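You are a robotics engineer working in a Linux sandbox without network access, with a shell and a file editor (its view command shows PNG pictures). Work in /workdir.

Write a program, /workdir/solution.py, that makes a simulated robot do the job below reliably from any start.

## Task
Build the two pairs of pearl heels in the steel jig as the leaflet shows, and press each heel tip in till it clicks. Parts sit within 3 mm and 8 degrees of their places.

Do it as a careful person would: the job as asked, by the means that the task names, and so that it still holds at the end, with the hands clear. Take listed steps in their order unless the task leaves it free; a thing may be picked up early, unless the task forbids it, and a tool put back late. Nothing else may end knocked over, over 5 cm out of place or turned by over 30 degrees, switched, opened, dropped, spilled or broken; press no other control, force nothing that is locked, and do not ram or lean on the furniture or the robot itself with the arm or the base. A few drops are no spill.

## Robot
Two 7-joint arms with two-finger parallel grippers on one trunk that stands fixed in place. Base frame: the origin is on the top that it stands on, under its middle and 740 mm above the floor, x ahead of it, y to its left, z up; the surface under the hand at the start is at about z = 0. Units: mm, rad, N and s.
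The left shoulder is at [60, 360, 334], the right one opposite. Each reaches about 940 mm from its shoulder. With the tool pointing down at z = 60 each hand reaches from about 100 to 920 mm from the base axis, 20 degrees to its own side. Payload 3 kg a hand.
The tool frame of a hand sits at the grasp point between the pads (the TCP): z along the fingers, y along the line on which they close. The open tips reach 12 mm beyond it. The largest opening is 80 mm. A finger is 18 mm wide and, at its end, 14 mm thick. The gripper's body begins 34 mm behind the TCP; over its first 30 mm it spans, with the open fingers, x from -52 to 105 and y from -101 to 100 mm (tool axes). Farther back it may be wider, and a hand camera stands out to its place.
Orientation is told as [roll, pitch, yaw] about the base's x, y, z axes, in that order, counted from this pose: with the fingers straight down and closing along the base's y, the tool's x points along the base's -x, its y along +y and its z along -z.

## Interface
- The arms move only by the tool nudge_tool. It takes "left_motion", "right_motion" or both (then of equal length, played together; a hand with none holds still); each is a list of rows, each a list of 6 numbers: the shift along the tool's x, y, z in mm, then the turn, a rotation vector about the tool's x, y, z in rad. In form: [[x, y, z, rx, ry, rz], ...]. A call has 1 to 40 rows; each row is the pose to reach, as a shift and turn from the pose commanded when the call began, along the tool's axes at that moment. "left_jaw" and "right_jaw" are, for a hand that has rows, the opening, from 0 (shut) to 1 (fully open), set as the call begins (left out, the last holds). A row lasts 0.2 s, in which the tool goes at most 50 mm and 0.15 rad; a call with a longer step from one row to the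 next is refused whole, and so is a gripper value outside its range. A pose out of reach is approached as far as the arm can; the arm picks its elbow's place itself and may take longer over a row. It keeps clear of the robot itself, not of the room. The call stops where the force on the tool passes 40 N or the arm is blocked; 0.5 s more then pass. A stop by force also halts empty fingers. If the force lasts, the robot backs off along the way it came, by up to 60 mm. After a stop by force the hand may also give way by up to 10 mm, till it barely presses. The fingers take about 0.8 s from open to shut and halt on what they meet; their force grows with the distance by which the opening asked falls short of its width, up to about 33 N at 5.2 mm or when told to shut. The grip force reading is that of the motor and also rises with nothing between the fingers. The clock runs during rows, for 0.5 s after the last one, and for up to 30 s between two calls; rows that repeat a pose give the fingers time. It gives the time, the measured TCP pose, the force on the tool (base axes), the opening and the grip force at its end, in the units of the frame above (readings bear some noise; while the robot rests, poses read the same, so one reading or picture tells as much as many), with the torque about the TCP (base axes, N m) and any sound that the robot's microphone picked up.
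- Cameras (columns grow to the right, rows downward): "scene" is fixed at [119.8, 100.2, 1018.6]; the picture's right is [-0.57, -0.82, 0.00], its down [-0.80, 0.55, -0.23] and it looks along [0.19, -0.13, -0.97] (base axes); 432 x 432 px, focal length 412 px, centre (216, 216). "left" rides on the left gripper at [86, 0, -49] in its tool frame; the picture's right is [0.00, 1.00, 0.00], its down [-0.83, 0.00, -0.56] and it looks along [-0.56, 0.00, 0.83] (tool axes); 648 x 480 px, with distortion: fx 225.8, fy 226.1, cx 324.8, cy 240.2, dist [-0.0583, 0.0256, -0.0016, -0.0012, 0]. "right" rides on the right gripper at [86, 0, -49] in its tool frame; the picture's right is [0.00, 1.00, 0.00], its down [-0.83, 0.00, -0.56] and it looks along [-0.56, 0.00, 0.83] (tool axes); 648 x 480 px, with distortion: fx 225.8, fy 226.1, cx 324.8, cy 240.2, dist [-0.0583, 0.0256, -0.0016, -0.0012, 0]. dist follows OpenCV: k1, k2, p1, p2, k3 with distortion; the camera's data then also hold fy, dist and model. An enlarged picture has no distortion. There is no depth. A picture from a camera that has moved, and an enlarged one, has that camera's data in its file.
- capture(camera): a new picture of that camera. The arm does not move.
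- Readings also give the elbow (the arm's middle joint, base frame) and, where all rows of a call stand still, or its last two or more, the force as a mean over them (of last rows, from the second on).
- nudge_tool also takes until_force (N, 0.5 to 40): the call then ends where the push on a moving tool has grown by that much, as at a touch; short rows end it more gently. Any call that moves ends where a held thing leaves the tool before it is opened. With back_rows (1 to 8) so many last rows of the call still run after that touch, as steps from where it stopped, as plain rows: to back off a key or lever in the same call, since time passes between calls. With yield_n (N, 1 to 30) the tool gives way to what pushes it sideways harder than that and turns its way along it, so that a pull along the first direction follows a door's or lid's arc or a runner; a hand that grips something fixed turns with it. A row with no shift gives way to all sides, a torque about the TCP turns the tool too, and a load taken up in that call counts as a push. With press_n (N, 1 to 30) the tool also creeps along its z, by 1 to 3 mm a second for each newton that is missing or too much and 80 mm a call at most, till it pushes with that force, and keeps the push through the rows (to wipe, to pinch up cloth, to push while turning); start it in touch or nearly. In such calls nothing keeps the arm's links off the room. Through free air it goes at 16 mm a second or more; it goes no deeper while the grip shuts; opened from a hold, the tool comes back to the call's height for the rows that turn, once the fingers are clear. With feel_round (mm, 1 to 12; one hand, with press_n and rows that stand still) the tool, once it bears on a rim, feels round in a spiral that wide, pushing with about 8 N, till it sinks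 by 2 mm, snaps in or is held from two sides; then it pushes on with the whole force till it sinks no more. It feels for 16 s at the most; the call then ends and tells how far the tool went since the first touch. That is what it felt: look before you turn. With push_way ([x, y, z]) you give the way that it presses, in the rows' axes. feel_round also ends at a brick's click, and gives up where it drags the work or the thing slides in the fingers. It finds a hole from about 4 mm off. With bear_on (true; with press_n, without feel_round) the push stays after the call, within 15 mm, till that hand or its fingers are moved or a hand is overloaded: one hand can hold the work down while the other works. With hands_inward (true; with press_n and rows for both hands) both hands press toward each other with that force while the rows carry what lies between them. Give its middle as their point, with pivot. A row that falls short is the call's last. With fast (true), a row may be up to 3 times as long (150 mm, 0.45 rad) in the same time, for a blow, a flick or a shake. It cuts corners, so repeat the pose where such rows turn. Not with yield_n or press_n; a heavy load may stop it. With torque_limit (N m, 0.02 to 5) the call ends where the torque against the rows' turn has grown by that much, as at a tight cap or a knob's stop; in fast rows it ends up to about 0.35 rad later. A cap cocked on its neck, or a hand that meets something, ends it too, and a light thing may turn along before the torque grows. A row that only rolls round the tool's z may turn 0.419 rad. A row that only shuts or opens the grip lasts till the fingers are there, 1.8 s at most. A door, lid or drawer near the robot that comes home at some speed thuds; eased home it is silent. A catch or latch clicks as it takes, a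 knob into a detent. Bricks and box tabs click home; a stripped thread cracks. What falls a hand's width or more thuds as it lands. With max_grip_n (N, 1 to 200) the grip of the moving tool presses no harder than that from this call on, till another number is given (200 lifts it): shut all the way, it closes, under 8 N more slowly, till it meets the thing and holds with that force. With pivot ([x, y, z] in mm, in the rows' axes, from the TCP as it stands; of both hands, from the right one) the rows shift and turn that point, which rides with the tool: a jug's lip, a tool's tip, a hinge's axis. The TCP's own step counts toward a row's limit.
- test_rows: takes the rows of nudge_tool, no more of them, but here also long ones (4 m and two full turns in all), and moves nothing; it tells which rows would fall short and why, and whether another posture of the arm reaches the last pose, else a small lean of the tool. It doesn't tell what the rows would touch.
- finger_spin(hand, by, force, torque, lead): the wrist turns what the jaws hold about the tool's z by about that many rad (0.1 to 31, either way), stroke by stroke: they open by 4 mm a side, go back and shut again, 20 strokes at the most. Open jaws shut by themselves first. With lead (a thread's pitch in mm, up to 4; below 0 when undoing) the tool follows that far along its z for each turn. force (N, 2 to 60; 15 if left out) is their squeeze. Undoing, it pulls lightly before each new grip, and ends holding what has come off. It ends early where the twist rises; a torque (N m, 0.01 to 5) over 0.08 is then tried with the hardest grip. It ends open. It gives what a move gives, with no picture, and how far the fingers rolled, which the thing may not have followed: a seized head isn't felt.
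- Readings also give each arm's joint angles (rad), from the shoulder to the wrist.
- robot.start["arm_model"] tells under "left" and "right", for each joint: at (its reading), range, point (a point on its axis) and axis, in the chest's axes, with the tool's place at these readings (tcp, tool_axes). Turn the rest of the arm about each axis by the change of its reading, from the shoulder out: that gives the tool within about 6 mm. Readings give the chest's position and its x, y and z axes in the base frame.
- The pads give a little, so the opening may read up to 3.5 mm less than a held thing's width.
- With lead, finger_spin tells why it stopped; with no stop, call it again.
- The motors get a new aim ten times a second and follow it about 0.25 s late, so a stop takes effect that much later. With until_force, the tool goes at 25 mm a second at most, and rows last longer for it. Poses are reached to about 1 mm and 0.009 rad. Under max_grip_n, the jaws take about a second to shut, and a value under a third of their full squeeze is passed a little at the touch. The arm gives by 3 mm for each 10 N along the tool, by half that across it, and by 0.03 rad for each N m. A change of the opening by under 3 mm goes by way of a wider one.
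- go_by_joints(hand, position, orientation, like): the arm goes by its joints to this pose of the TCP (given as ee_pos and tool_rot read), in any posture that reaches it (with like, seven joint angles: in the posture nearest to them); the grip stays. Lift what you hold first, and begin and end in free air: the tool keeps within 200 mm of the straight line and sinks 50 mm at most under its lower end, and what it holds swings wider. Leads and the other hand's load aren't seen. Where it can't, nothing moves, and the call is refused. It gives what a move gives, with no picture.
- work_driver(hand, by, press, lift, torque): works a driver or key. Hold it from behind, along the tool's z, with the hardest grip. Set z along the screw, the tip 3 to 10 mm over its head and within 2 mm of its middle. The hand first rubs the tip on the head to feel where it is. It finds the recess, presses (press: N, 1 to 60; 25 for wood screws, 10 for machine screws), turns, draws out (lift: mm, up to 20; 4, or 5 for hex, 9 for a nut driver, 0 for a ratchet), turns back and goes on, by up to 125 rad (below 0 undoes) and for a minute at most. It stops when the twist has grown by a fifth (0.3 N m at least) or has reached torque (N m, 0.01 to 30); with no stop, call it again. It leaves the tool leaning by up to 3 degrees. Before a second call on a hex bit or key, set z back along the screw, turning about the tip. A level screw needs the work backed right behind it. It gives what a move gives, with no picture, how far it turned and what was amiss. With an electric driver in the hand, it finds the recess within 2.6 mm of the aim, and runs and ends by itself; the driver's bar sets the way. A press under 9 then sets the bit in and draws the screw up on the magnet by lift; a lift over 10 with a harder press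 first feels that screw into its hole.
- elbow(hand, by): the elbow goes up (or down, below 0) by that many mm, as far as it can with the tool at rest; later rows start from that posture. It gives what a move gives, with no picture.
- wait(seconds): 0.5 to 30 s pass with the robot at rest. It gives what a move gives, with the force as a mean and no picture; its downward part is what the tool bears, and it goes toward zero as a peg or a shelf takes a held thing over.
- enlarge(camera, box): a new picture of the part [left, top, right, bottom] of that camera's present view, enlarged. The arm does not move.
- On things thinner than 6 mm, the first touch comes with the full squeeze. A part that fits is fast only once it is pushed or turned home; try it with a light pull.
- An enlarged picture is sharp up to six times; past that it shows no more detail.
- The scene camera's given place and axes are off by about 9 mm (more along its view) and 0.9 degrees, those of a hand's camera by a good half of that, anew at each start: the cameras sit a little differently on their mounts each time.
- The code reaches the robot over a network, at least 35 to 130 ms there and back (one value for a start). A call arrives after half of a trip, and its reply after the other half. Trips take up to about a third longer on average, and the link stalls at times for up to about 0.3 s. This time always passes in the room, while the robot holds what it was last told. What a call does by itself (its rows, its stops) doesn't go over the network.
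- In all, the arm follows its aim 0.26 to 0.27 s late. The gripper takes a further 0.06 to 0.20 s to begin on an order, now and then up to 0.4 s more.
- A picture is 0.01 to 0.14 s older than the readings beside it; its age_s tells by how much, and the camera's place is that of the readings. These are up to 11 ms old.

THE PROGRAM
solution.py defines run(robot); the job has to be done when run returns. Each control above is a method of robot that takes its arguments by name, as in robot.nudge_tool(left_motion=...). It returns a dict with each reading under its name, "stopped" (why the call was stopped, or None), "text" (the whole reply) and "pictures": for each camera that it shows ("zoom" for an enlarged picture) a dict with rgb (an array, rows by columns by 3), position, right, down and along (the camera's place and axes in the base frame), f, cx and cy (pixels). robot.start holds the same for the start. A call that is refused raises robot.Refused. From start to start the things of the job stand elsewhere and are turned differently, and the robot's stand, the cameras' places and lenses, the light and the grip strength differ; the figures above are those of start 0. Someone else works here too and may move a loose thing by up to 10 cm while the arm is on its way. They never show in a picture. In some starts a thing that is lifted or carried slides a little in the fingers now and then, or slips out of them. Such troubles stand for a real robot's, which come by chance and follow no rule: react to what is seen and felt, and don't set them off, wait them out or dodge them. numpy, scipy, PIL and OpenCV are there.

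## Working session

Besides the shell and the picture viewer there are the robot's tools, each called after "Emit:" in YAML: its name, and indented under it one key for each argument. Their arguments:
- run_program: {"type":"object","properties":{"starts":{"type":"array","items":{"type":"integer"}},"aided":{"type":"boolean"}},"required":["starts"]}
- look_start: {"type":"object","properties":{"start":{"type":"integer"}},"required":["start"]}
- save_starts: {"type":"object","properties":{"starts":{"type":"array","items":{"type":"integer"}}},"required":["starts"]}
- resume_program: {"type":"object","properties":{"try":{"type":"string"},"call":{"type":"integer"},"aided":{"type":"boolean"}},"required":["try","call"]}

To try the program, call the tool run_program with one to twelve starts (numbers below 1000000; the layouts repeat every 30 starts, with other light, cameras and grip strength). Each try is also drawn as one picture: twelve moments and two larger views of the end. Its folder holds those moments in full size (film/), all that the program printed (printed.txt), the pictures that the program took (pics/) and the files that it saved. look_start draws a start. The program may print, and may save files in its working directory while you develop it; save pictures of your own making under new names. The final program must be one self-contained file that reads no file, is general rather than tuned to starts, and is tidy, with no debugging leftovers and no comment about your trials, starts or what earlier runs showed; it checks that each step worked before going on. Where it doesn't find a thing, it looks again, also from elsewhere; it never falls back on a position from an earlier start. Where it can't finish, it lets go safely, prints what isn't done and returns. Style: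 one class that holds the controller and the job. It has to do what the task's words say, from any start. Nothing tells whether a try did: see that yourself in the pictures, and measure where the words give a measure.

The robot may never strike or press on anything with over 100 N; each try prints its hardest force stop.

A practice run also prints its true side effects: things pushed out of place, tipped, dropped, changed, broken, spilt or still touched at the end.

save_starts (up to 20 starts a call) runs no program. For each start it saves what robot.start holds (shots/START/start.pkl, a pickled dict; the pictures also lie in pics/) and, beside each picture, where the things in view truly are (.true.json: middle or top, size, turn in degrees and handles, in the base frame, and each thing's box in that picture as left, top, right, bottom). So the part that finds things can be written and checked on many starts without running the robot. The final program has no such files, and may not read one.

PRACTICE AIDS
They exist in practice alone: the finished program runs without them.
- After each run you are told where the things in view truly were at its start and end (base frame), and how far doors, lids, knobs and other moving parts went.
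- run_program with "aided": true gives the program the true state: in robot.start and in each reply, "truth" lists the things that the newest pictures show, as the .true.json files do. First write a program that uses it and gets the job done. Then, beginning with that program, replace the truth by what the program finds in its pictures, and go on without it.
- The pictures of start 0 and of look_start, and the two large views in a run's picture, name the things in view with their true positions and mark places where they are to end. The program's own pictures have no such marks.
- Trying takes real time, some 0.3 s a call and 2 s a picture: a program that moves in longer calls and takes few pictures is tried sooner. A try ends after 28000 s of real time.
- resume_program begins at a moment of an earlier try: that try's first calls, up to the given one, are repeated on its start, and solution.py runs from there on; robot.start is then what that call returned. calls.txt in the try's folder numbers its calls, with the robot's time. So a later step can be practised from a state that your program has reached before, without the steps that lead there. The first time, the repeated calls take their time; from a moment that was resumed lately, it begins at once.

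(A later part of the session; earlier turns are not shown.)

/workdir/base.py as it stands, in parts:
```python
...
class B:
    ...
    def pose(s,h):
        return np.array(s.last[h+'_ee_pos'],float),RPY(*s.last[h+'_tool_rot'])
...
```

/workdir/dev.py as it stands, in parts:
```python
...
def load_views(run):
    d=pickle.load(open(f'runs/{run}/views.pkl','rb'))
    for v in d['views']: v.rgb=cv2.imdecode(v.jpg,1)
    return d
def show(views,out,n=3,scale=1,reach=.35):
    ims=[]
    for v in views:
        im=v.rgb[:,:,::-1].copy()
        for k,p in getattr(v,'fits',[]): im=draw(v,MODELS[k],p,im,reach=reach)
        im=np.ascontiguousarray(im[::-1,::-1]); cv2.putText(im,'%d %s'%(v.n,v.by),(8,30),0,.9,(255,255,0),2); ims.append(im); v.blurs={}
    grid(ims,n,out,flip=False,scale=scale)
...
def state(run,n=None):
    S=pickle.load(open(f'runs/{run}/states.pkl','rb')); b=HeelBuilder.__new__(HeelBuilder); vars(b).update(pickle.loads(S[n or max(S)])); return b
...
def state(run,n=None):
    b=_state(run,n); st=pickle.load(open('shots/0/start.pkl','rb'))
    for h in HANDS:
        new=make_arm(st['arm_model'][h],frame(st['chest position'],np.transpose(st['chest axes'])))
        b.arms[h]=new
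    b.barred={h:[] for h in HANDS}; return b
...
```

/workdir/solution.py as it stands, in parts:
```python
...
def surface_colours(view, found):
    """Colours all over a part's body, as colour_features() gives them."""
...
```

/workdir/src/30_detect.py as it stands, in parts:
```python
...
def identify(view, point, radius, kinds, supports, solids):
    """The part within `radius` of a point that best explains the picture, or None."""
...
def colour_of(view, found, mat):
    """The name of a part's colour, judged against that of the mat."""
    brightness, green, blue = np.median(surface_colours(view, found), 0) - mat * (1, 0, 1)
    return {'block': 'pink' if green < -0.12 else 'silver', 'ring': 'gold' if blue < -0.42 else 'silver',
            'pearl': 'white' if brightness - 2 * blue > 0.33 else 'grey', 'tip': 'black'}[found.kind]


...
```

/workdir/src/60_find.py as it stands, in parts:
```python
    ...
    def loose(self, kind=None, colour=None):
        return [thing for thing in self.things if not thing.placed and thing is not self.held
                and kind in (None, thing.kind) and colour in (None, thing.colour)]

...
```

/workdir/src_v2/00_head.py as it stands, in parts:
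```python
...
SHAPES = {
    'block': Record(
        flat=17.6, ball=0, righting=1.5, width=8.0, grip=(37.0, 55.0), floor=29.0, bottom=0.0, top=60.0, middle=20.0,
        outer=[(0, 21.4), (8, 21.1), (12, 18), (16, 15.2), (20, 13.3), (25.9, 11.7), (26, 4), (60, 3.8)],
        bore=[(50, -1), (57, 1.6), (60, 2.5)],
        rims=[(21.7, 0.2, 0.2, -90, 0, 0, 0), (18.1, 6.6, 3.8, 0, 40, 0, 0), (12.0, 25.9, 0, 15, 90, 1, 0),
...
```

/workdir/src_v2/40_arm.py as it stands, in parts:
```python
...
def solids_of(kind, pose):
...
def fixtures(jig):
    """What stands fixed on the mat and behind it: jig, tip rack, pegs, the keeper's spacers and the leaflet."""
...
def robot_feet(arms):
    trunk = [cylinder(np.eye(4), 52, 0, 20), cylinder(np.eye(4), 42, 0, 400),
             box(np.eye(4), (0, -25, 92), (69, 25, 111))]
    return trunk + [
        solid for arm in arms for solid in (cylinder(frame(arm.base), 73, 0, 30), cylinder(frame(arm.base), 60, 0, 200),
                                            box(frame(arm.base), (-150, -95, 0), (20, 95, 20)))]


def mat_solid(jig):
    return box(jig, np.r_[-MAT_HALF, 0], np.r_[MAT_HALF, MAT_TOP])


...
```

```bash
cd /workdir; grep -vE "^ |^=|^[0-9]|SETB" runs/036_start59/log.txt | head -24; sed -n '536,600p' runs/036_start59/log.txt | cut -c1-190; sed -n '68,110p' runs/036_start56/log.txt | cut -c1-150
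```

```text
keeper blue [465.54 -45.46  25.12] [ 0. -0.  1.] 1.00
pearl grey [ 506.29 -287.43   22.05] [ 0. -0.  1.] 0.63
ring gold [ 192.6  -166.15   12.83] [-0.  0.  1.] 0.85
ring gold [455.49 197.79  12.81] [0. 0. 1.] 0.80
tip black [ 235.42 -163.4    17.72] [ 0.02 -1.   -0.01] 0.65
pearl grey [ 47.35 -47.38  14.99] [-0.98 -0.01  0.18] 0.40
tip black [184.34  13.31  26.37] [ 0. -0.  1.] 0.80
pearl white [164.01  82.29  12.99] [0. 0. 1.] 0.76
ring silver [ 428.48 -403.32   12.67] [ 0. -0.  1.] 0.67
block silver [ 313.27 -381.91    8.95] [-0. -0.  1.] 0.70
pearl white [ 468.94 -227.14   21.83] [0. 0. 1.] 0.81
block pink [ 187.17 -317.61    9.  ] [ 0. -0.  1.] 0.80
tip black [201.84  98.02  26.32] [0. 0. 1.] 0.68
block silver [254.62 297.18   9.16] [-0.  0.  1.] 0.62
pearl grey [396.3  282.21  21.97] [-0.  0.  1.] 0.60
ring silver [513.05 197.38  12.8 ] [0. 0. 1.] 0.72
block pink [ 97.51 150.47  -0.04] [-0. -0.  1.] 0.68
tip black [191.26 263.52  26.35] [0. 0. 1.] 0.83
  932 nu r t 1007 [351.0, -74.4, 114.2] [-0.003, -0.001, -2.618] F [0.1, 0.5, 0.7] w 0.0 33.1 {'until_force': 8}  
  933 nu r t 1011 [351.2, -73.7, 103.6] [-0.003, 0.0, -2.618] F [-0.1, 1.2, 2.9] w 0.0 33.1 {'until_force': 20} stopped in row 17 (right hand): FORCE {'heard': 'snap'}
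  934 nu r t 1012 [349.9, -76.9, 124.8] [0.003, -0.002, -2.618] F [-0.8, 0.4, 0.1] w 0.0 33.3   
  935 nu r t 1014 [350.6, -76.1, 150.4] [0.003, -0.002, -2.616] F [0.1, 0.1, 0.2] w 0.0 33.2   
  936 nu r t 1015 [349.9, -76.4, 150.3] [0.005, -0.002, -2.615] F [-0.7, 0.0, -0.6] w 79.7 0.1 {'right_jaw': 1.0}  
== CHECKPOINT 936 done cpu 141
== CHECKPOINT 936 fetch black tip cpu 141
  937 go r t 1020 [230.1, -360.5, 559.3] [0.0, 0.007, 0.005] F [0.9, -0.4, 0.1] w 79.7 0.1   
  938 go l t 1023 [412.5, 124.6, 436.2] [0.311, 0.351, -0.627] F [-0.4, 0.1, 0.0] w 80.0 0.0   
  939 go l t 1025 [235.2, -168.6, 136.1] [0.002, 0.539, -1.552] F [0.1, 0.4, -0.4] w 80.0 0.0   
  943 go l t 1027 [232.7, -153.9, 201.1] [0.054, 0.471, -1.552] F [-0.6, -0.6, 0.5] w 80.0 0.0   
  944 go l t 1029 [234.8, -168.5, 133.4] [0.0, 0.299, -1.579] F [0.1, -0.2, 0.6] w 80.0 0.0   
  946 nu l t 1032 [235.1, -169.1, 68.9] [0.0, 0.299, -1.579] F [0.0, -0.5, 0.7] w 31.9 0.1 {'until_force': 10, 'left_jaw': 0.4}  
  948 nu l t 1034 [235.4, -168.5, 47.4] [0.0, 0.299, -1.579] F [0.5, -0.5, 0.0] w 31.9 0.1 {'until_force': 8}  
  949 nu l t 1035 [234.8, -167.0, 39.9] [0.0, 0.3, -1.579] F [0.1, 0.7, -0.4] w 31.9 0.0 {'until_force': 8}  
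  950 nu l t 1036 [234.8, -167.9, 32.7] [0.0, 0.299, -1.579] F [0.1, -0.3, 0.5] w 31.9 0.1 {'until_force': 8}  
  951 nu l t 1038 [234.5, -168.1, 25.9] [0.0, 0.299, -1.579] F [0.3, 0.3, 0.1] w 31.9 0.1 {'until_force': 5}  
  952 nu l t 1039 [234.6, -168.1, 25.9] [0.0, 0.299, -1.579] F [0.4, 0.5, 0.2] w 16.4 43.5 {'left_jaw': 0.0}  
  953 nu l t 1041 [234.3, -167.6, 135.3] [0.0, 0.299, -1.579] F [0.3, -0.9, -0.4] w 16.4 43.2   
  954 go l t 1046 [352.6, -134.7, 133.2] [-0.007, -0.792, 2.138] F [0.2, 0.0, -0.7] w 16.4 42.9   
SETBACK the tip does not sit in the fingers as it should
  957 nu l t 1048 [352.5, -135.3, 149.6] [-0.009, -0.798, 2.133] F [-0.6, -0.5, -0.4] w 16.4 42.8   
  958 go l t 1050 [366.7, -347.4, 178.4] [-0.017, 0.365, 2.14] F [-0.6, 0.5, -0.3] w 16.4 43.1   
  959 go l t 1052 [348.7, -380.2, 133.5] [-0.002, 0.767, 2.091] F [0.5, 0.7, 0.3] w 16.4 42.8   
  960 nu l t 1056 [348.7, -380.8, 44.2] [-0.002, 0.767, 2.091] F [0.3, -0.4, 0.0] w 16.4 43.1 {'until_force': 8}  
  961 nu l t 1060 [348.9, -380.4, 25.2] [-0.002, 0.764, 2.091] F [0.5, -0.9, -0.1] w 16.4 42.5 {'until_force': 4} stopped in row 15 (left hand): FORCE 
  962 nu l t 1061 [348.9, -380.4, 25.1] [-0.002, 0.764, 2.091] F [-1.0, -0.1, 0.6] w 26.7 0.1 {'left_jaw': 0.33}  
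  963 nu l t 1064 [348.9, -379.5, 150.7] [-0.002, 0.764, 2.091] F [-0.3, 0.3, 0.2] w 26.7 0.1   
  964 nu l t 1065 [349.0, -379.6, 150.8] [-0.002, 0.764, 2.091] F [0.3, -0.5, 0.0] w 80.0 0.1 {'left_jaw': 1.0}  
  965 go l t 1067 [314.5, -325.1, 271.4] [-0.003, 0.403, 2.093] F [0.1, -0.4, 0.7] w 80.0 0.1   
  968 go l t 1069 [372.5, -327.8, 271.5] [-0.004, 0.396, 2.094] F [-0.7, 0.9, -0.4] w 80.0 0.0   
  970 go l t 1075 [274.0, -348.1, 252.0] [-0.176, 0.579, -0.114] F [0.5, -0.1, 0.9] w 80.0 0.1   
  972 go l t 1077 [463.9, -187.6, 271.9] [-0.005, 0.397, -0.526] F [0.5, 0.9, -0.6] w 80.0 0.2   
  977 go l t 1082 [217.8, -188.7, 271.5] [-0.007, 0.393, -0.523] F [0.5, 0.2, -0.4] w 80.0 0.1   
  981 go l t 1086 [463.0, 36.5, 271.5] [-0.004, 0.396, -0.526] F [0.1, -0.8, -0.4] w 80.0 0.0   
  987 go l t 1091 [194.5, 10.8, 272.1] [-0.001, 0.401, -1.051] F [0.2, -0.5, 1.0] w 80.0 0.0   
  989 go l t 1094 [439.6, 237.1, 271.9] [-0.005, 0.395, -1.051] F [-0.2, -0.5, -0.4] w 80.0 0.1   
  991 go l t 1095 [255.1, 248.6, 258.3] [-0.051, 0.548, -0.555] F [0.7, -0.7, 0.0] w 80.0 0.1   
  995 go l t 1099 [400.2, -12.4, 231.6] [-0.004, 0.4, 0.519] F [-0.6, -0.5, 0.5] w 80.0 0.1   
  1002 go l t 1102 [304.4, -43.9, 232.1] [0.0, 0.394, 0.0] F [-0.6, 0.3, 0.1] w 80.0 0.1   
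  1006 go l t 1106 [229.4, 360.3, 559.4] [-0.002, 0.007, 0.0] F [0.4, -0.3, 0.3] w 80.0 0.1   
  1007 go r t 1108 [384.1, -381.9, 274.0] [-0.004, 0.309, 0.0] F [0.9, -0.2, 0.4] w 79.7 0.1   
  1010 go r t 1112 [348.2, -91.7, 185.6] [-0.4, -0.092, 0.37] F [-0.2, -0.1, -0.4] w 79.7 0.0   
  1012 go r t 1115 [385.9, -152.1, 186.1] [0.327, -0.056, 0.656] F [0.4, -0.4, -0.2] w 79.7 0.1   
== CHECKPOINT 1013 fetch black tip cpu 157
  1014 go r t 1117 [354.7, -391.7, 134.3] [0.0, 0.642, -1.058] F [-0.5, 0.2, 0.3] w 79.7 0.0   
  1019 go r t 1121 [354.8, -390.9, 132.2] [0.002, -0.016, -1.049] F [0.2, 0.5, 0.1] w 79.7 0.0   
  1021 nu r t 1125 [354.2, -391.2, 66.8] [0.0, -0.014, -1.049] F [0.6, 0.2, 0.5] w 31.3 0.1 {'until_force': 10, 'right_jaw': 0.4}  
  1023 nu r t 1127 [353.1, -391.0, 46.4] [0.0, -0.014, -1.049] F [-0.4, 0.5, -0.1] w 31.3 0.1 {'until_force': 8}  
  1024 nu r t 1128 [355.3, -392.0, 37.4] [0.0, -0.016, -1.049] F [0.2, -0.6, -0.4] w 31.3 0.1 {'until_force': 8}  
  1025 nu r t 1129 [356.2, -391.0, 30.4] [0.0, -0.014, -1.049] F [-0.1, -0.1, 0.5] w 31.3 0.0 {'until_force': 8}  
  1026 nu r t 1131 [355.1, -391.8, 23.6] [0.0, -0.016, -1.049] F [-1.6, 0.0, -0.1] w 31.3 0.1 {'until_force': 5}  
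  1027 nu r t 1132 [355.1, -391.8, 23.5] [0.0, -0.016, -1.049] F [-0.6, 0.4, -0.5] w 16.8 43.3 {'right_jaw': 0.0}  
  1028 nu r t 1137 [353.4, -392.3, 133.1] [0.0, -0.014, -1.049] F [0.3, 0.2, 0.4] w 16.8 42.6   
  1029 go r t 1138 [290.7, -299.9, 95.9] [-0.358, 0.462, -0.775] F [0.1, -0.9, -0.3] w 16.8 42.9   
  1030 go r t 1139 [234.0, -245.0, 130.2] [-0.702, 0.901, -0.639] F [-0.3, 0.5, 0.1] w 16.8 43.0   
  1031 go r t 1142 [295.2, -330.9, 160.4] [-2.367, 1.381, -0.445] F [-0.2, 0.1, 1.0] w 16.8 43.0   
  1032 go r t 1144 [345.3, -131.0, 127.2] [-3.102, 1.569, -0.227] F [1.7, 0.0, -0.7] w 16.8 43.0   
  1036 nu r t 1145 [344.4, -131.7, 127.0] [-2.962, 1.567, -0.087] F [0.7, -0.1, 0.8] w 16.8 42.5   
  1038 nu r t 1146 [344.7, -132.5, 112.1] [-2.928, 1.567, -0.054] F [0.3, 0.5, 0.3] w 16.8 42.7 {'until_force': 8}  
  1041 nu r t 1147 [344.3, -130.9, 108.4] [-2.901, 1.567, -0.026] F [0.4, -1.2, -0.2] w 16.8 43.0 {'until_force': 8}  
  1042 nu r t 1148 [345.1, -130.6, 105.0] [-2.913, 1.567, -0.039] F [-0.1, 0.2, 0.1] w 16.8 42.9 {'until_force': 8}  
  1043 nu r t 1149 [345.3, -130.6, 102.3] [-2.948, 1.568, -0.073] F [0.6, -0.2, 0.1] w 16.8 42.8 {'until_force': 8}  
  1044 nu r t 1150 [344.8, -131.0, 99.9] [-3.028, 1.567, -0.154] F [-0.6, -0.3, -0.3] w 16.8 43.0 {'until_force': 8}  
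  1045 nu r t 1153 [345.0, -131.1, 92.7] [-2.866, 1.567, 0.009] F [-0.2, -0.1, 0.7] w 16.8 43.4 {'until_force': 4.0} stopped in row 9 (right hand): FORCE 
== CHECKPOINT 100 fetch pink block cpu 21
  101 go r t 118 [348.4, -736.0, 167.9] [-0.002, -0.004, -0.941] F [0.2, 1.0, -0.4] w 80.1 0.0   
  106 nu r t 120 [348.2, -736.0, 167.6] [0.002, 0.007, -1.005] F [-0.4, 0.0, -0.3] w 80.1 0.0   
  108 nu r t 124 [348.1, -736.3, 103.0] [0.0, 0.0, -1.004] F [-0.2, 0.9, -0.4] w 21.8 0.1 {'until_force': 10, 'right_jaw': 0.28}  
  110 nu r t 126 [348.0, -736.3, 79.7] [0.0, 0.0, -1.004] F [0.6, 0.1, -1.0] w 21.8 0.0 {'until_force': 8}  
  111 nu r t 127 [347.3, -736.9, 71.7] [0.0, 0.0, -1.004] F [-0.2, -0.5, 0.1] w 21.8 0.1 {'until_force': 8}  
  112 nu r t 128 [347.8, -737.1, 65.0] [0.0, 0.0, -1.004] F [-0.3, 0.1, -0.2] w 21.8 0.1 {'until_force': 8}  
  113 nu r t 130 [347.6, -737.0, 57.6] [0.0, 0.0, -1.004] F [-0.2, -0.2, -0.5] w 21.8 0.0 {'until_force': 5}  
  114 nu r t 131 [347.7, -737.0, 57.5] [0.0, 0.0, -1.004] F [-0.2, 1.0, 0.3] w 7.6 22.7 {'right_jaw': 0.0}  
  115 nu r t 133 [347.8, -737.1, 167.4] [0.0, 0.0, -1.004] F [-0.8, 0.8, -0.8] w 7.6 22.9   
  116 go r t 137 [351.2, -366.2, 159.0] [-0.002, -0.005, 0.241] F [0.8, 0.0, -0.2] w 7.6 22.6   
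  120 nu r t 138 [351.1, -366.3, 158.7] [-0.002, -0.014, 0.248] F [-0.4, -0.1, -0.8] w 7.6 23.2   
121 right hand would fall short: row 1 (row 1: joint 4 at its end (1 is at the shoulder); short by 4.0 mm and 0.0 rad; another posture of the arm reac
SETBACK the right hand does not get there that way
SETBACK the block cannot be put in as it is held
  122 go r t 142 [372.0, -675.9, 167.0] [-0.002, -0.003, -1.049] F [-0.2, 0.3, -1.4] w 7.6 23.2   
  123 nu r t 146 [371.8, -675.7, 76.9] [-0.002, -0.002, -1.047] F [0.5, 0.9, -0.5] w 7.6 23.1 {'until_force': 8}  
  124 nu r t 150 [372.4, -675.9, 57.5] [-0.002, -0.002, -1.047] F [-0.4, 0.1, 0.9] w 7.6 22.7 {'until_force': 4} stopped in row 16 (right hand): FORCE
  125 nu r t 150 [372.4, -675.9, 57.5] [-0.002, -0.002, -1.047] F [0.4, 0.6, -0.1] w 17.5 0.1 {'right_jaw': 0.22}  
  126 nu r t 152 [371.2, -675.8, 149.7] [-0.002, -0.003, -1.047] F [-0.6, 0.5, 0.2] w 17.5 0.1   
  127 nu r t 154 [371.4, -675.9, 149.6] [-0.002, -0.003, -1.047] F [0.5, 0.2, 0.6] w 80.0 0.2 {'right_jaw': 1.0}  
  128 go r t 156 [406.4, -727.9, 275.7] [-0.011, 0.396, -1.047] F [0.1, 0.2, 0.2] w 80.0 0.1   
  132 go r t 159 [386.2, -343.2, 146.2] [-0.206, 0.115, -0.096] F [0.5, 0.1, 0.4] w 80.0 0.0   
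  134 go r t 162 [394.3, -409.1, 136.1] [0.505, 0.124, 0.241] F [0.2, 0.7, 0.4] w 80.0 0.0   
== CHECKPOINT 135 fetch pink block cpu 25
  136 go r t 164 [372.6, -675.2, 168.4] [0.002, -0.002, 0.07] F [0.1, -0.2, -0.3] w 80.0 0.0   
  141 go r t 169 [386.6, -663.0, 167.7] [-0.115, -0.087, -1.091] F [0.2, -0.2, -0.4] w 80.0 0.0   
  144 nu r t 171 [372.3, -675.3, 168.1] [0.002, 0.005, -1.483] F [0.1, -0.7, -0.2] w 80.0 0.1   
  146 nu r t 175 [372.4, -675.7, 103.1] [0.002, 0.005, -1.482] F [1.2, 0.6, -0.2] w 21.9 0.0 {'until_force': 10, 'right_jaw': 0.28}  
  148 nu r t 176 [372.2, -675.5, 79.8] [0.002, 0.005, -1.482] F [0.4, 0.3, -0.5] w 21.9 0.0 {'until_force': 8}  
  149 nu r t 178 [372.1, -676.1, 71.3] [0.002, 0.005, -1.482] F [-0.4, -0.3, -0.7] w 21.9 0.1 {'until_force': 8}  
  150 nu r t 179 [371.9, -675.2, 64.3] [0.002, 0.005, -1.482] F [0.2, -0.3, -1.0] w 21.9 0.0 {'until_force': 8}  
  151 nu r t 180 [372.2, -675.9, 58.4] [0.002, 0.005, -1.482] F [0.2, 0.1, 1.0] w 21.9 0.1 {'until_force': 5}  
  152 nu r t 182 [372.1, -675.7, 58.0] [0.002, 0.005, -1.482] F [-0.3, 0.4, 0.3] w 7.3 23.0 {'right_jaw': 0.0}  
  153 nu r t 184 [371.9, -675.5, 168.4] [0.002, 0.005, -1.482] F [-0.1, 0.0, -0.7] w 7.3 22.7   
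  154 go r t 187 [351.2, -366.1, 159.1] [-0.004, -0.002, -0.183] F [0.1, -0.3, -0.4] w 7.3 22.6   
  158 nu r t 188 [351.6, -366.4, 157.8] [0.001, -0.009, -0.194] F [-0.2, 0.8, -0.1] w 7.3 22.9   
159 right hand would fall short: row 1 (row 1: joint 4 at its end (1 is at the shoulder); short by 4.0 mm and 0.0 rad; another posture of the arm reac
SETBACK the right hand does not get there that way
SETBACK the block cannot be put in as it is held
  160 go r t 192 [371.9, -676.1, 166.7] [-0.002, 0.002, -1.573] F [-0.9, 0.4, 0.1] w 7.3 23.2   
  161 nu r t 196 [372.4, -675.7, 76.3] [-0.002, 0.002, -1.573] F [0.0, -0.2, 0.1] w 7.3 22.8 {'until_force': 8}  
  162 nu r t 200 [372.0, -676.1, 57.0] [-0.002, 0.002, -1.573] F [-0.4, -0.2, 0.5] w 7.3 23.3 {'until_force': 4} stopped in row 16 (right hand): FORCE
```

```bash
cd /workdir; cat > w/q.py <<'E'
from dev import *
import sys
run='036_start59'
d=load_views(run); b=state(run,279); jig=d['jig']
fixed=fixtures(jig)+robot_feet(b.arms.values())+solids_of('keeper',b.loose('keeper')[0].pose)
blocks=np.array([(97,149),(189,-317),(313,-384),(254,300)])
out=[]
for v in d['views']:
    if v.n<280 and v.by=='examine' and np.linalg.norm(blocks-v.point[:2],axis=1).min()<50:
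        f=identify(v,v.point,26,tuple(SHAPES),[mat_solid(jig)],fixed)
        print(v.n,v.point,None if f is None else (f.kind,f.pose[:3,3],f.pose[:3,2],round(f.trust,2),colour_of(v,f,b.mat['left'])),flush=True)
        v.fits=[(f.kind,f.pose)] if f else []; out.append(v)
show(out,'v/a.png',n=5,scale=.5)
E
./py w/q.py
```

```text
34 [ 201.97 -326.34   15.  ] ('block', array([ 186.77, -315.94,    8.89]), array([-0., -0.,  1.]), np.float64(0.79), 'pink')
35 [ 308.52 -368.75   15.  ] ('block', array([ 313.01, -380.55,    8.41]), array([ 0.  , -0.01,  1.  ]), np.float64(0.67), 'silver')
41 [ 330.24 -400.79   15.  ] ('block', array([ 312.61, -382.44,    8.99]), array([-0., -0.,  1.]), np.float64(0.74), 'silver')
48 [ 171.14 -289.97   15.  ] ('block', array([ 186.62, -317.49,    8.02]), array([-0.03,  0.2 ,  0.98]), np.float64(0.35), 'pink')
49 [ 171.14 -289.97   15.  ] ('block', array([ 186.61, -317.57,    8.07]), array([-0.03,  0.21,  0.98]), np.float64(0.34), 'pink')
53 [111.18 131.91  15.  ] ('block', array([ 97.04, 149.8 ,  -0.05]), array([-0., -0.,  1.]), np.float64(0.52), 'pink')
65 [274.36 302.72  15.  ] ('block', array([253.86, 298.24,   9.09]), array([-0.,  0.,  1.]), np.float64(0.65), 'silver')
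114 [ 306.35 -366.48   15.  ] ('block', array([ 312.44, -382.09,    8.91]), array([ 0., -0.,  1.]), np.float64(0.68), 'silver')
115 [ 202.1  -309.99   15.  ] ('block', array([ 186.56, -316.9 ,    8.89]), array([ 0., -0.,  1.]), np.float64(0.76), 'pink')
127 [ 95.8  158.05  15.  ] ('block', array([ 97.72, 150.59,  -2.01]), array([ 0., -0.,  1.]), np.float64(0.63), 'pink')
135 [274.11 304.18  15.  ] ('block', array([254.25, 296.77,   8.74]), array([-0.01,  0.01,  1.  ]), np.float64(0.7), 'silver')
172 [ 199.37 -294.16   15.  ] ('block', array([ 186.8 , -317.32,    9.13]), array([ 0., -0.,  1.]), np.float64(0.76), 'pink')
173 [ 170.31 -291.58   15.  ] ('block', array([ 186.82, -317.38,    9.12]), array([ 0., -0.,  1.]), np.float64(0.76), 'pink')
174 [ 170.31 -291.58   15.  ] ('block', array([ 186.82, -317.37,    9.13]), array([ 0., -0.,  1.]), np.float64(0.76), 'pink')
214 [264.45 321.43  15.  ] ('block', array([254.1 , 298.16,   9.12]), array([ 0., -0.,  1.]), np.float64(0.69), 'silver')
215 [126.4 162.1  15. ] None
242 [ 310.65 -370.21   15.  ] ('block', array([ 313.28, -381.91,    8.94]), array([-0., -0.,  1.]), np.float64(0.7), 'silver')
249 [ 199.66 -300.16   15.  ] ('block', array([ 187.17, -317.61,    9.01]), array([ 0., -0.,  1.]), np.float64(0.8), 'pink')
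261 [249.46 307.18  15.  ] ('block', array([254.62, 297.18,   9.16]), array([-0.,  0.,  1.]), np.float64(0.63), 'silver')
274 [106.84 159.46  14.73] ('block', array([ 97.52, 150.39,  -0.04]), array([-0., -0.,  1.]), np.float64(0.71), 'pink')
276 [100.34 150.88  15.  ] ('block', array([ 97.53, 150.46,  -0.04]), array([-0., -0.,  1.]), np.float64(0.68), 'pink')
```

View /workdir/v/a.png

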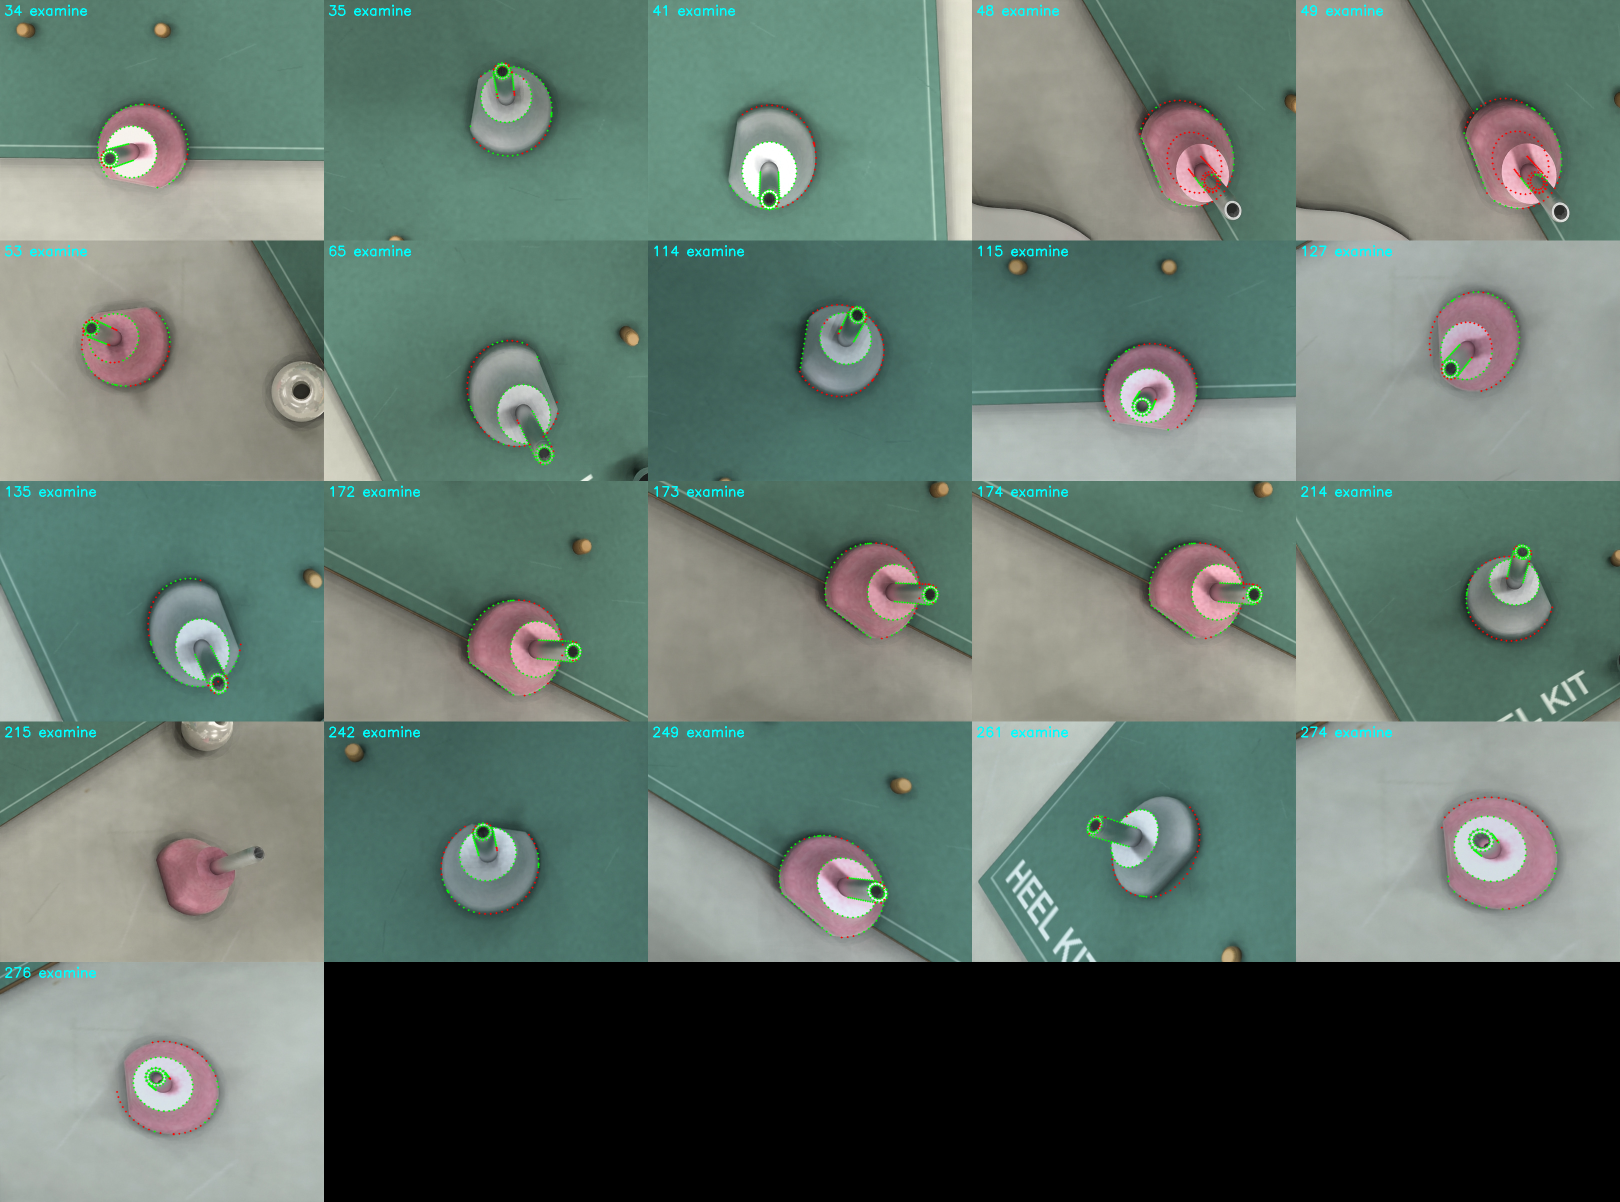

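```bash
cd /workdir; sed -n 498,508p solution.py; cat > w/q.py <<'E'
from dev import *
import sys
run='036_start59'
d=load_views(run); b=state(run,279); jig=d['jig']; print(b.mat)
fixed=fixtures(jig)+robot_feet(b.arms.values())+solids_of('keeper',b.loose('keeper')[0].pose)
for v in d['views']:
    if (110<v.n<152 or v.n in (34,35,53,65,249,274,276)) and v.by=='examine':
        f=identify(v,v.point,26,tuple(SHAPES),[mat_solid(jig)],fixed)
        print(v.n,v.point,None if f is None else (f.kind,f.pose[:3,3],f.pose[:3,2],round(f.trust,2),colour_of(v,f,b.mat['left']),np.median(surface_colours(v,f),0)),flush=True)
E
./py w/q.py
```

```text
def colour_features(rgb):
    """Brightness, greenness and blueness of colours, all as logarithms."""
    red, green, blue = np.moveaxis(np.log(np.asarray(rgb, np.float32) + 12), -1, 0)
    return np.stack([(red + green + blue) / 3, green - (red + blue) / 2 + 0.3 * (blue - red),
                     blue - (red + green) / 2], -1)


def spot_jig(view):
    """The level pose at which the jig's pattern on the green mat best matches a picture, and how well."""
{'left': array([4.6 , 0.31, 0.12], dtype=float32), 'right': array([4.77, 0.27, 0.04], dtype=float32)}
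34 [ 201.97 -326.34   15.  ] ('block', array([ 186.77, -315.94,    8.89]), array([-0., -0.,  1.]), np.float64(0.79), 'pink', array([ 5.08, -0.26, -0.1 ], dtype=float32))
35 [ 308.52 -368.75   15.  ] ('block', array([ 313.01, -380.55,    8.41]), array([ 0.  , -0.01,  1.  ]), np.float64(0.67), 'silver', array([5.04, 0.05, 0.  ], dtype=float32))
53 [111.18 131.91  15.  ] ('block', array([ 97.04, 149.8 ,  -0.05]), array([-0., -0.,  1.]), np.float64(0.52), 'pink', array([ 4.94, -0.29, -0.12], dtype=float32))
65 [274.36 302.72  15.  ] ('block', array([253.86, 298.24,   9.09]), array([-0.,  0.,  1.]), np.float64(0.65), 'silver', array([5.03, 0.04, 0.  ], dtype=float32))
114 [ 306.35 -366.48   15.  ] ('block', array([ 312.44, -382.09,    8.91]), array([ 0., -0.,  1.]), np.float64(0.68), 'silver', array([4.95, 0.09, 0.07], dtype=float32))
115 [ 202.1  -309.99   15.  ] ('block', array([ 186.56, -316.9 ,    8.89]), array([ 0., -0.,  1.]), np.float64(0.76), 'pink', array([ 4.94, -0.23, -0.02], dtype=float32))
118 [ 477.55 -244.36   15.  ] ('pearl', array([ 468.13, -226.39,   21.8 ]), array([-0., -0.,  1.]), np.float64(0.82), 'white', array([ 5.07,  0.04, -0.01], dtype=float32))
123 [ 236.07 -159.63   15.  ] ('tip', array([ 235.42, -164.6 ,   17.84]), array([ 0.  , -1.  ,  0.01]), np.float64(0.66), 'black', array([4.1 , 0.06, 0.07], dtype=float32))
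124 [  90.22 -280.11   15.  ] None
127 [ 95.8  158.05  15.  ] ('block', array([ 97.72, 150.59,  -2.01]), array([ 0., -0.,  1.]), np.float64(0.63), 'pink', array([ 4.99, -0.23, -0.03], dtype=float32))
128 [198.65  95.91  15.  ] ('tip', array([202.23,  98.16,  26.39]), array([-0.,  0.,  1.]), np.float64(0.76), 'black', array([4.24, 0.05, 0.08], dtype=float32))
129 [ 57.59 -28.79  15.  ] None
130 [193.9   11.14  15.  ] ('tip', array([184.21,  13.01,  26.41]), array([-0., -0.,  1.]), np.float64(0.77), 'black', array([4.21, 0.05, 0.08], dtype=float32))
135 [274.11 304.18  15.  ] ('block', array([254.25, 296.77,   8.74]), array([-0.01,  0.01,  1.  ]), np.float64(0.7), 'silver', array([4.99, 0.09, 0.08], dtype=float32))
136 [521.36 216.62  15.  ] ('ring', array([512.46, 196.95,  12.79]), array([ 0., -0.,  1.]), np.float64(0.7), 'silver', array([5.25, 0.06, 0.05], dtype=float32))
137 [521.36 216.62  15.  ] ('ring', array([512.46, 196.94,  12.8 ]), array([ 0., -0.,  1.]), np.float64(0.7), 'silver', array([5.13, 0.06, 0.05], dtype=float32))
140 [197.31 338.02  15.  ] None
141 [197.75 299.17  15.  ] None
142 [122.24 404.97  15.  ] None
144 [ 346.11 -175.96   27.8 ] ('block', array([ 328.5 , -182.8 ,   43.01]), array([ 0.  ,  0.89, -0.46]), np.float64(0.56), 'silver', array([5.12, 0.06, 0.1 ], dtype=float32))
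145 [ 345.98 -123.96   30.2 ] None
146 [345.84 -71.96  30.2 ] None
147 [345.7  -19.96  30.2 ] None
148 [345.56  32.04  30.2 ] None
149 [345.42  84.04  27.8 ] None
249 [ 199.66 -300.16   15.  ] ('block', array([ 187.17, -317.61,    9.01]), array([ 0., -0.,  1.]), np.float64(0.8), 'pink', array([ 5.09, -0.21, -0.02], dtype=float32))
274 [106.84 159.46  14.73] ('block', array([ 97.52, 150.39,  -0.04]), array([-0., -0.,  1.]), np.float64(0.71), 'pink', array([ 5.08, -0.22, -0.04], dtype=float32))
276 [100.34 150.88  15.  ] ('block', array([ 97.53, 150.46,  -0.04]), array([-0., -0.,  1.]), np.float64(0.68), 'pink', array([ 5.09, -0.23, -0.04], dtype=float32))
```

```bash
cd /workdir; ls; ls src w; cat mk.sh; wc -l src/*.py; ls runs | tail -20
```

```text
ba.py
base.py
dev.py
dv.py
fs.py
gv.py
kin.py
mk.sh
mont.py
pics
prof.py
py
runs
shots
shp.py
solution.py
src
src_v1
src_v2
src_with_logs
st.py
start0
tile.py
tr.py
v
w
src:
00_head.py
10_geom.py
20_contour.py
25_models.py
30_detect.py
40_arm.py
45_grips.py
50_core.py
60_find.py
70_pick.py
80_place.py
90_job.py

w:
C.pkl
R.npy
a.py
b.py
before_wrap.py
blocks.pkl
c.py
callpics.py
d.py
e1.py
e2.py
e3.py
e4.py
e5.py
e6.py
e7.py
ed.py
ends.py
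final_v1.py
final_v2.py
id.py
kplan.py
lint.py
med.py
new.txt
old.txt
p.py
pk.py
plan.py
plan2.py
probe.pkl
q.py
res.py
seq.py
show.py
spy.py
strip.py
t1.py
t2.py
t3.py
t4.py
t5.py
t6.py
#!/bin/bash
# usage: mk.sh [extra dev files...]
cd /workdir; cat src/*.py "$@" > solution.py; python -c "import ast;ast.parse(open('solution.py').read())"; wc -l solution.py
    79 src/00_head.py
    82 src/10_geom.py
   220 src/20_contour.py
   164 src/25_models.py
   295 src/30_detect.py
   271 src/40_arm.py
   118 src/45_grips.py
   298 src/50_core.py
   149 src/60_find.py
   326 src/70_pick.py
   139 src/80_place.py
   110 src/90_job.py
  2251 total
031_start17
031_start18
031_start5
032_start20
032_start21
032_start22
032_start23
032_start24
033_start25
033_start26
033_start27
033_start28
033_start29
035_start23
035_start26
036_start50
036_start53
036_start56
036_start58
036_start59
```

```bash
cd /workdir; cat src/60_find.py
```

```text
    # ------------------------------------------------------------ keeping track of the loose things

    def loose(self, kind=None, colour=None):
        return [thing for thing in self.things if not thing.placed and thing is not self.held
                and kind in (None, thing.kind) and colour in (None, thing.colour)]

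    def forget(self, things):
        self.things = [thing for thing in self.things if not any(thing is other for other in things)]

    def examine(self, hand, point, radius, kinds=tuple(SHAPES), supports=None):
        """Look closely for a part round a point and note it. Returns it, with the picture as its view, or None."""
        supports = supports or [mat_solid(self.jig)]
        view = self.look(hand, point, radius + 22 + 12 * (kinds == ('block',)))
        fixed = fixtures(self.jig) + robot_feet(self.arms.values()) + [
            solid for thing in self.things if thing.placed or thing.kind == 'keeper'
            for solid in solids_of(thing.kind, thing.pose)]
        found = identify(view, point, radius, kinds, supports, fixed)
        if found is None:
            return None
        middle = middle_of(found.kind, found.pose)
        rivals = [thing for thing in self.loose() if thing.kind in SHAPES and np.linalg.norm(
            (middle_of(thing.kind, thing.pose) - middle)[:2]) < 17]
        if any(thing.kind != found.kind and thing.merit > found.merit
               and support(view, thing.kind, thing.pose, 0.5) > 0.4 for thing in rivals):
            return None
        self.forget(rivals)
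        earlier = [thing.pose for thing in rivals if thing.kind == found.kind and thing.turn_known
                   and np.linalg.norm(thing.pose[:3, 3] - found.pose[:3, 3]) < 3]
        found.pose, found.turn_known = settle_turn(view, found.kind, found.pose, *earlier[:1])
        found.colour, found.placed, found.view = colour_of(view, found, self.mat[hand]), False, view
        found.supports, found.tries = supports, max([thing.tries for thing in rivals], default=0)
        found.range = np.linalg.norm(view.pose[:3, 3] - middle)
        self.things.append(found)
        return found

    def look_again(self, hand, known):
        """Measure a part anew from where the hand is. Returns it; where it doesn't show clearly, it is forgotten."""
        thing = self.examine(hand, middle_of(known.kind, known.pose), 12, (known.kind,), known.supports)
        clear = thing is not None and thing.trust >= SURE
        self.forget([known] if clear else [known, thing])
        return thing if clear else None

    def look_closer(self, things):
        """Measure from near by those of the parts that have been seen only from afar. Tells whether there were any."""
        distant = [thing for thing in things if thing.range > 240]
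        for thing in distant:
            middle, thing.range = middle_of(thing.kind, thing.pose), 0
            if self.stand_over(self.hand, middle, 190, (0.3, 0, 1), spread=0.8):
                self.scan(self.hand, middle, 110)
                self.forget([] if self.examine(self.hand, middle, 12, (thing.kind,), thing.supports) else [thing])
        return bool(distant)

    def scan(self, hand, point, radius):
        """Bring the list of loose parts up to date round a point."""
        view = self.look(hand, point, radius)
        standing = robot_feet(self.arms.values())
        for thing in self.loose():
            middle = middle_of(thing.kind, thing.pose)
            corners = middle + np.array([(20, 0, 0), (-20, 0, 0), (0, 20, 0), (0, -20, 0)])
            in_sight = thing.kind in SHAPES and unhidden(view, corners).all()
            if in_sight and support(view, thing.kind, thing.pose, 0.8) < 0.3:
                column, row = project(view, middle).astype(int)
                if not outline_mask(view, self.kit_solids(thing) + standing, 10)[row, column]:
                    self.look_again(hand, thing)
        examined = []
        for pixel in busy_spots(view, self.jig, self.kit_solids() + standing):
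            spot = on_level(view, pixel, 15)
            known_blemish = any(np.linalg.norm(spot - other) < 12 for other in self.blemishes)
            if known_blemish or abs(spot - point)[:2].max() > radius:
                continue
            for reach in (26, 11):
                if outline_mask(view, examined, 5)[pixel[1], pixel[0]]:
                    break
                found = self.examine(hand, spot, reach)
                if found is None:
                    self.blemishes.append(spot)
                    break
                examined += solids_of(found.kind, found.pose)

    def missing(self):
        """The kinds and colours of which the kit has more than are accounted for."""
        sure = [(thing.kind, thing.colour) for thing in self.things if thing.trust > SURE]
        return [sort for sort, count in KIT.items() if sure.count(sort) < count]

    def survey(self, hand, side=UP, near=None):
        """Scan the bench, field by field, till the kit is complete; first round the point `near`."""
        self.blemishes = []
        fields = carry(self.jig, SURVEY_FIELDS)
        if near is not None:
            near = np.r_[near[:2], 10.0]
            fields = np.vstack([near, fields[np.argsort(np.linalg.norm(fields - near, axis=1))]])
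        for point in fields:
            if self.missing() and self.stand_over(hand, point, 340, side):
                self.scan(hand, point, 160)

    def second_look(self, hand, thing, side):
        """Whether a part also shows from another side than that on which it was found; its pose gains by it."""
        middle = middle_of(thing.kind, thing.pose)
        for across in (1, -1) if side[1] <= 0 else (-1, 1):
            if self.stand_over(hand, middle, 220, np.add(side, (-0.45, 0.5 * across, 0)), spread=0.25):
                view = self.look(hand, middle, VIEW_RADIUS[thing.kind] + 8)
                found = best_fit([thing.view, view], thing.kind, thing.pose, resting(thing.kind, thing.supports, 3))
                if found.share > 0.42 and all(support(one, thing.kind, found.pose, 0.4) > 0.33
                                              for one in (thing.view, view)):
                    thing.pose = settle_turn(view, thing.kind, found.pose, thing.pose)[0]
                    thing.trust = max(thing.trust, SURE + 0.05)
                    return True
        return False

    def search_tops(self, hand, side):
        """Look for missing parts on top of the jig, the rack and the keeper, where a scan takes no notice of them."""
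        base, nest, rack = fixtures(self.jig)[:3]
        plates = [solids_of('keeper', thing.pose)[0] for thing in self.things if thing.kind == 'keeper']
        supports = [mat_solid(self.jig), base, nest, rack] + plates
        for top in [base, rack] + plates[:len(self.loose('keeper'))]:
            kinds = tuple(sorted({kind for kind, _ in self.missing()}))
            if not (kinds and self.stand_over(hand, top.pose[:3, 3], 300, side)):
                continue
            ys = np.linspace(20 - top.half[1], top.half[1] - 20, int(top.half[1] / 24))
            points = carry(top.pose, np.outer(ys, (0, 1, 0)))
            points[:, 2] = ground_height(supports, points) + 8
            finds = [self.examine(hand, point, np.hypot(top.half[0], 26), kinds, supports) for point in points]
            self.forget([thing for thing in self.loose() if any(thing is found for found in finds)
                         and not (thing.trust > 0.38 and self.second_look(hand, thing, side))])

    def take_stock(self, near=None):
        """Look over the bench till the kit is complete, if need be from several sides and with both hands."""
        hands = sorted(self.mat, key=lambda hand: hand != self.hand)
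        for count, side in enumerate(SURVEY_SIDES):
            if not self.missing():
                return
            if count:
                self.forget([thing for kind, _ in self.missing() for thing in self.loose(kind)])
            self.use(hands[count % len(hands)])
            self.survey(self.hand, side, near)
            self.search_tops(self.hand, side)

    def find_keeper(self, hand):
        for side in ((-0.3, 0, 1), (-0.2, 0.5, 1), (-0.2, -0.5, 1)):
            point = carry(self.jig, np.array([(90, 0, 25.0)]))[0]
            if self.stand_over(hand, point, 360, side):
                found = locate_keeper(self.look(hand, point, 230), self.jig)
                if found:
                    self.forget(self.loose('keeper'))
                    found.colour, found.placed, found.trust, found.tries = 'blue', False, 1.0, 0
                    self.things.append(found)
                    return found
        raise Setback('the keeper is not found')
```

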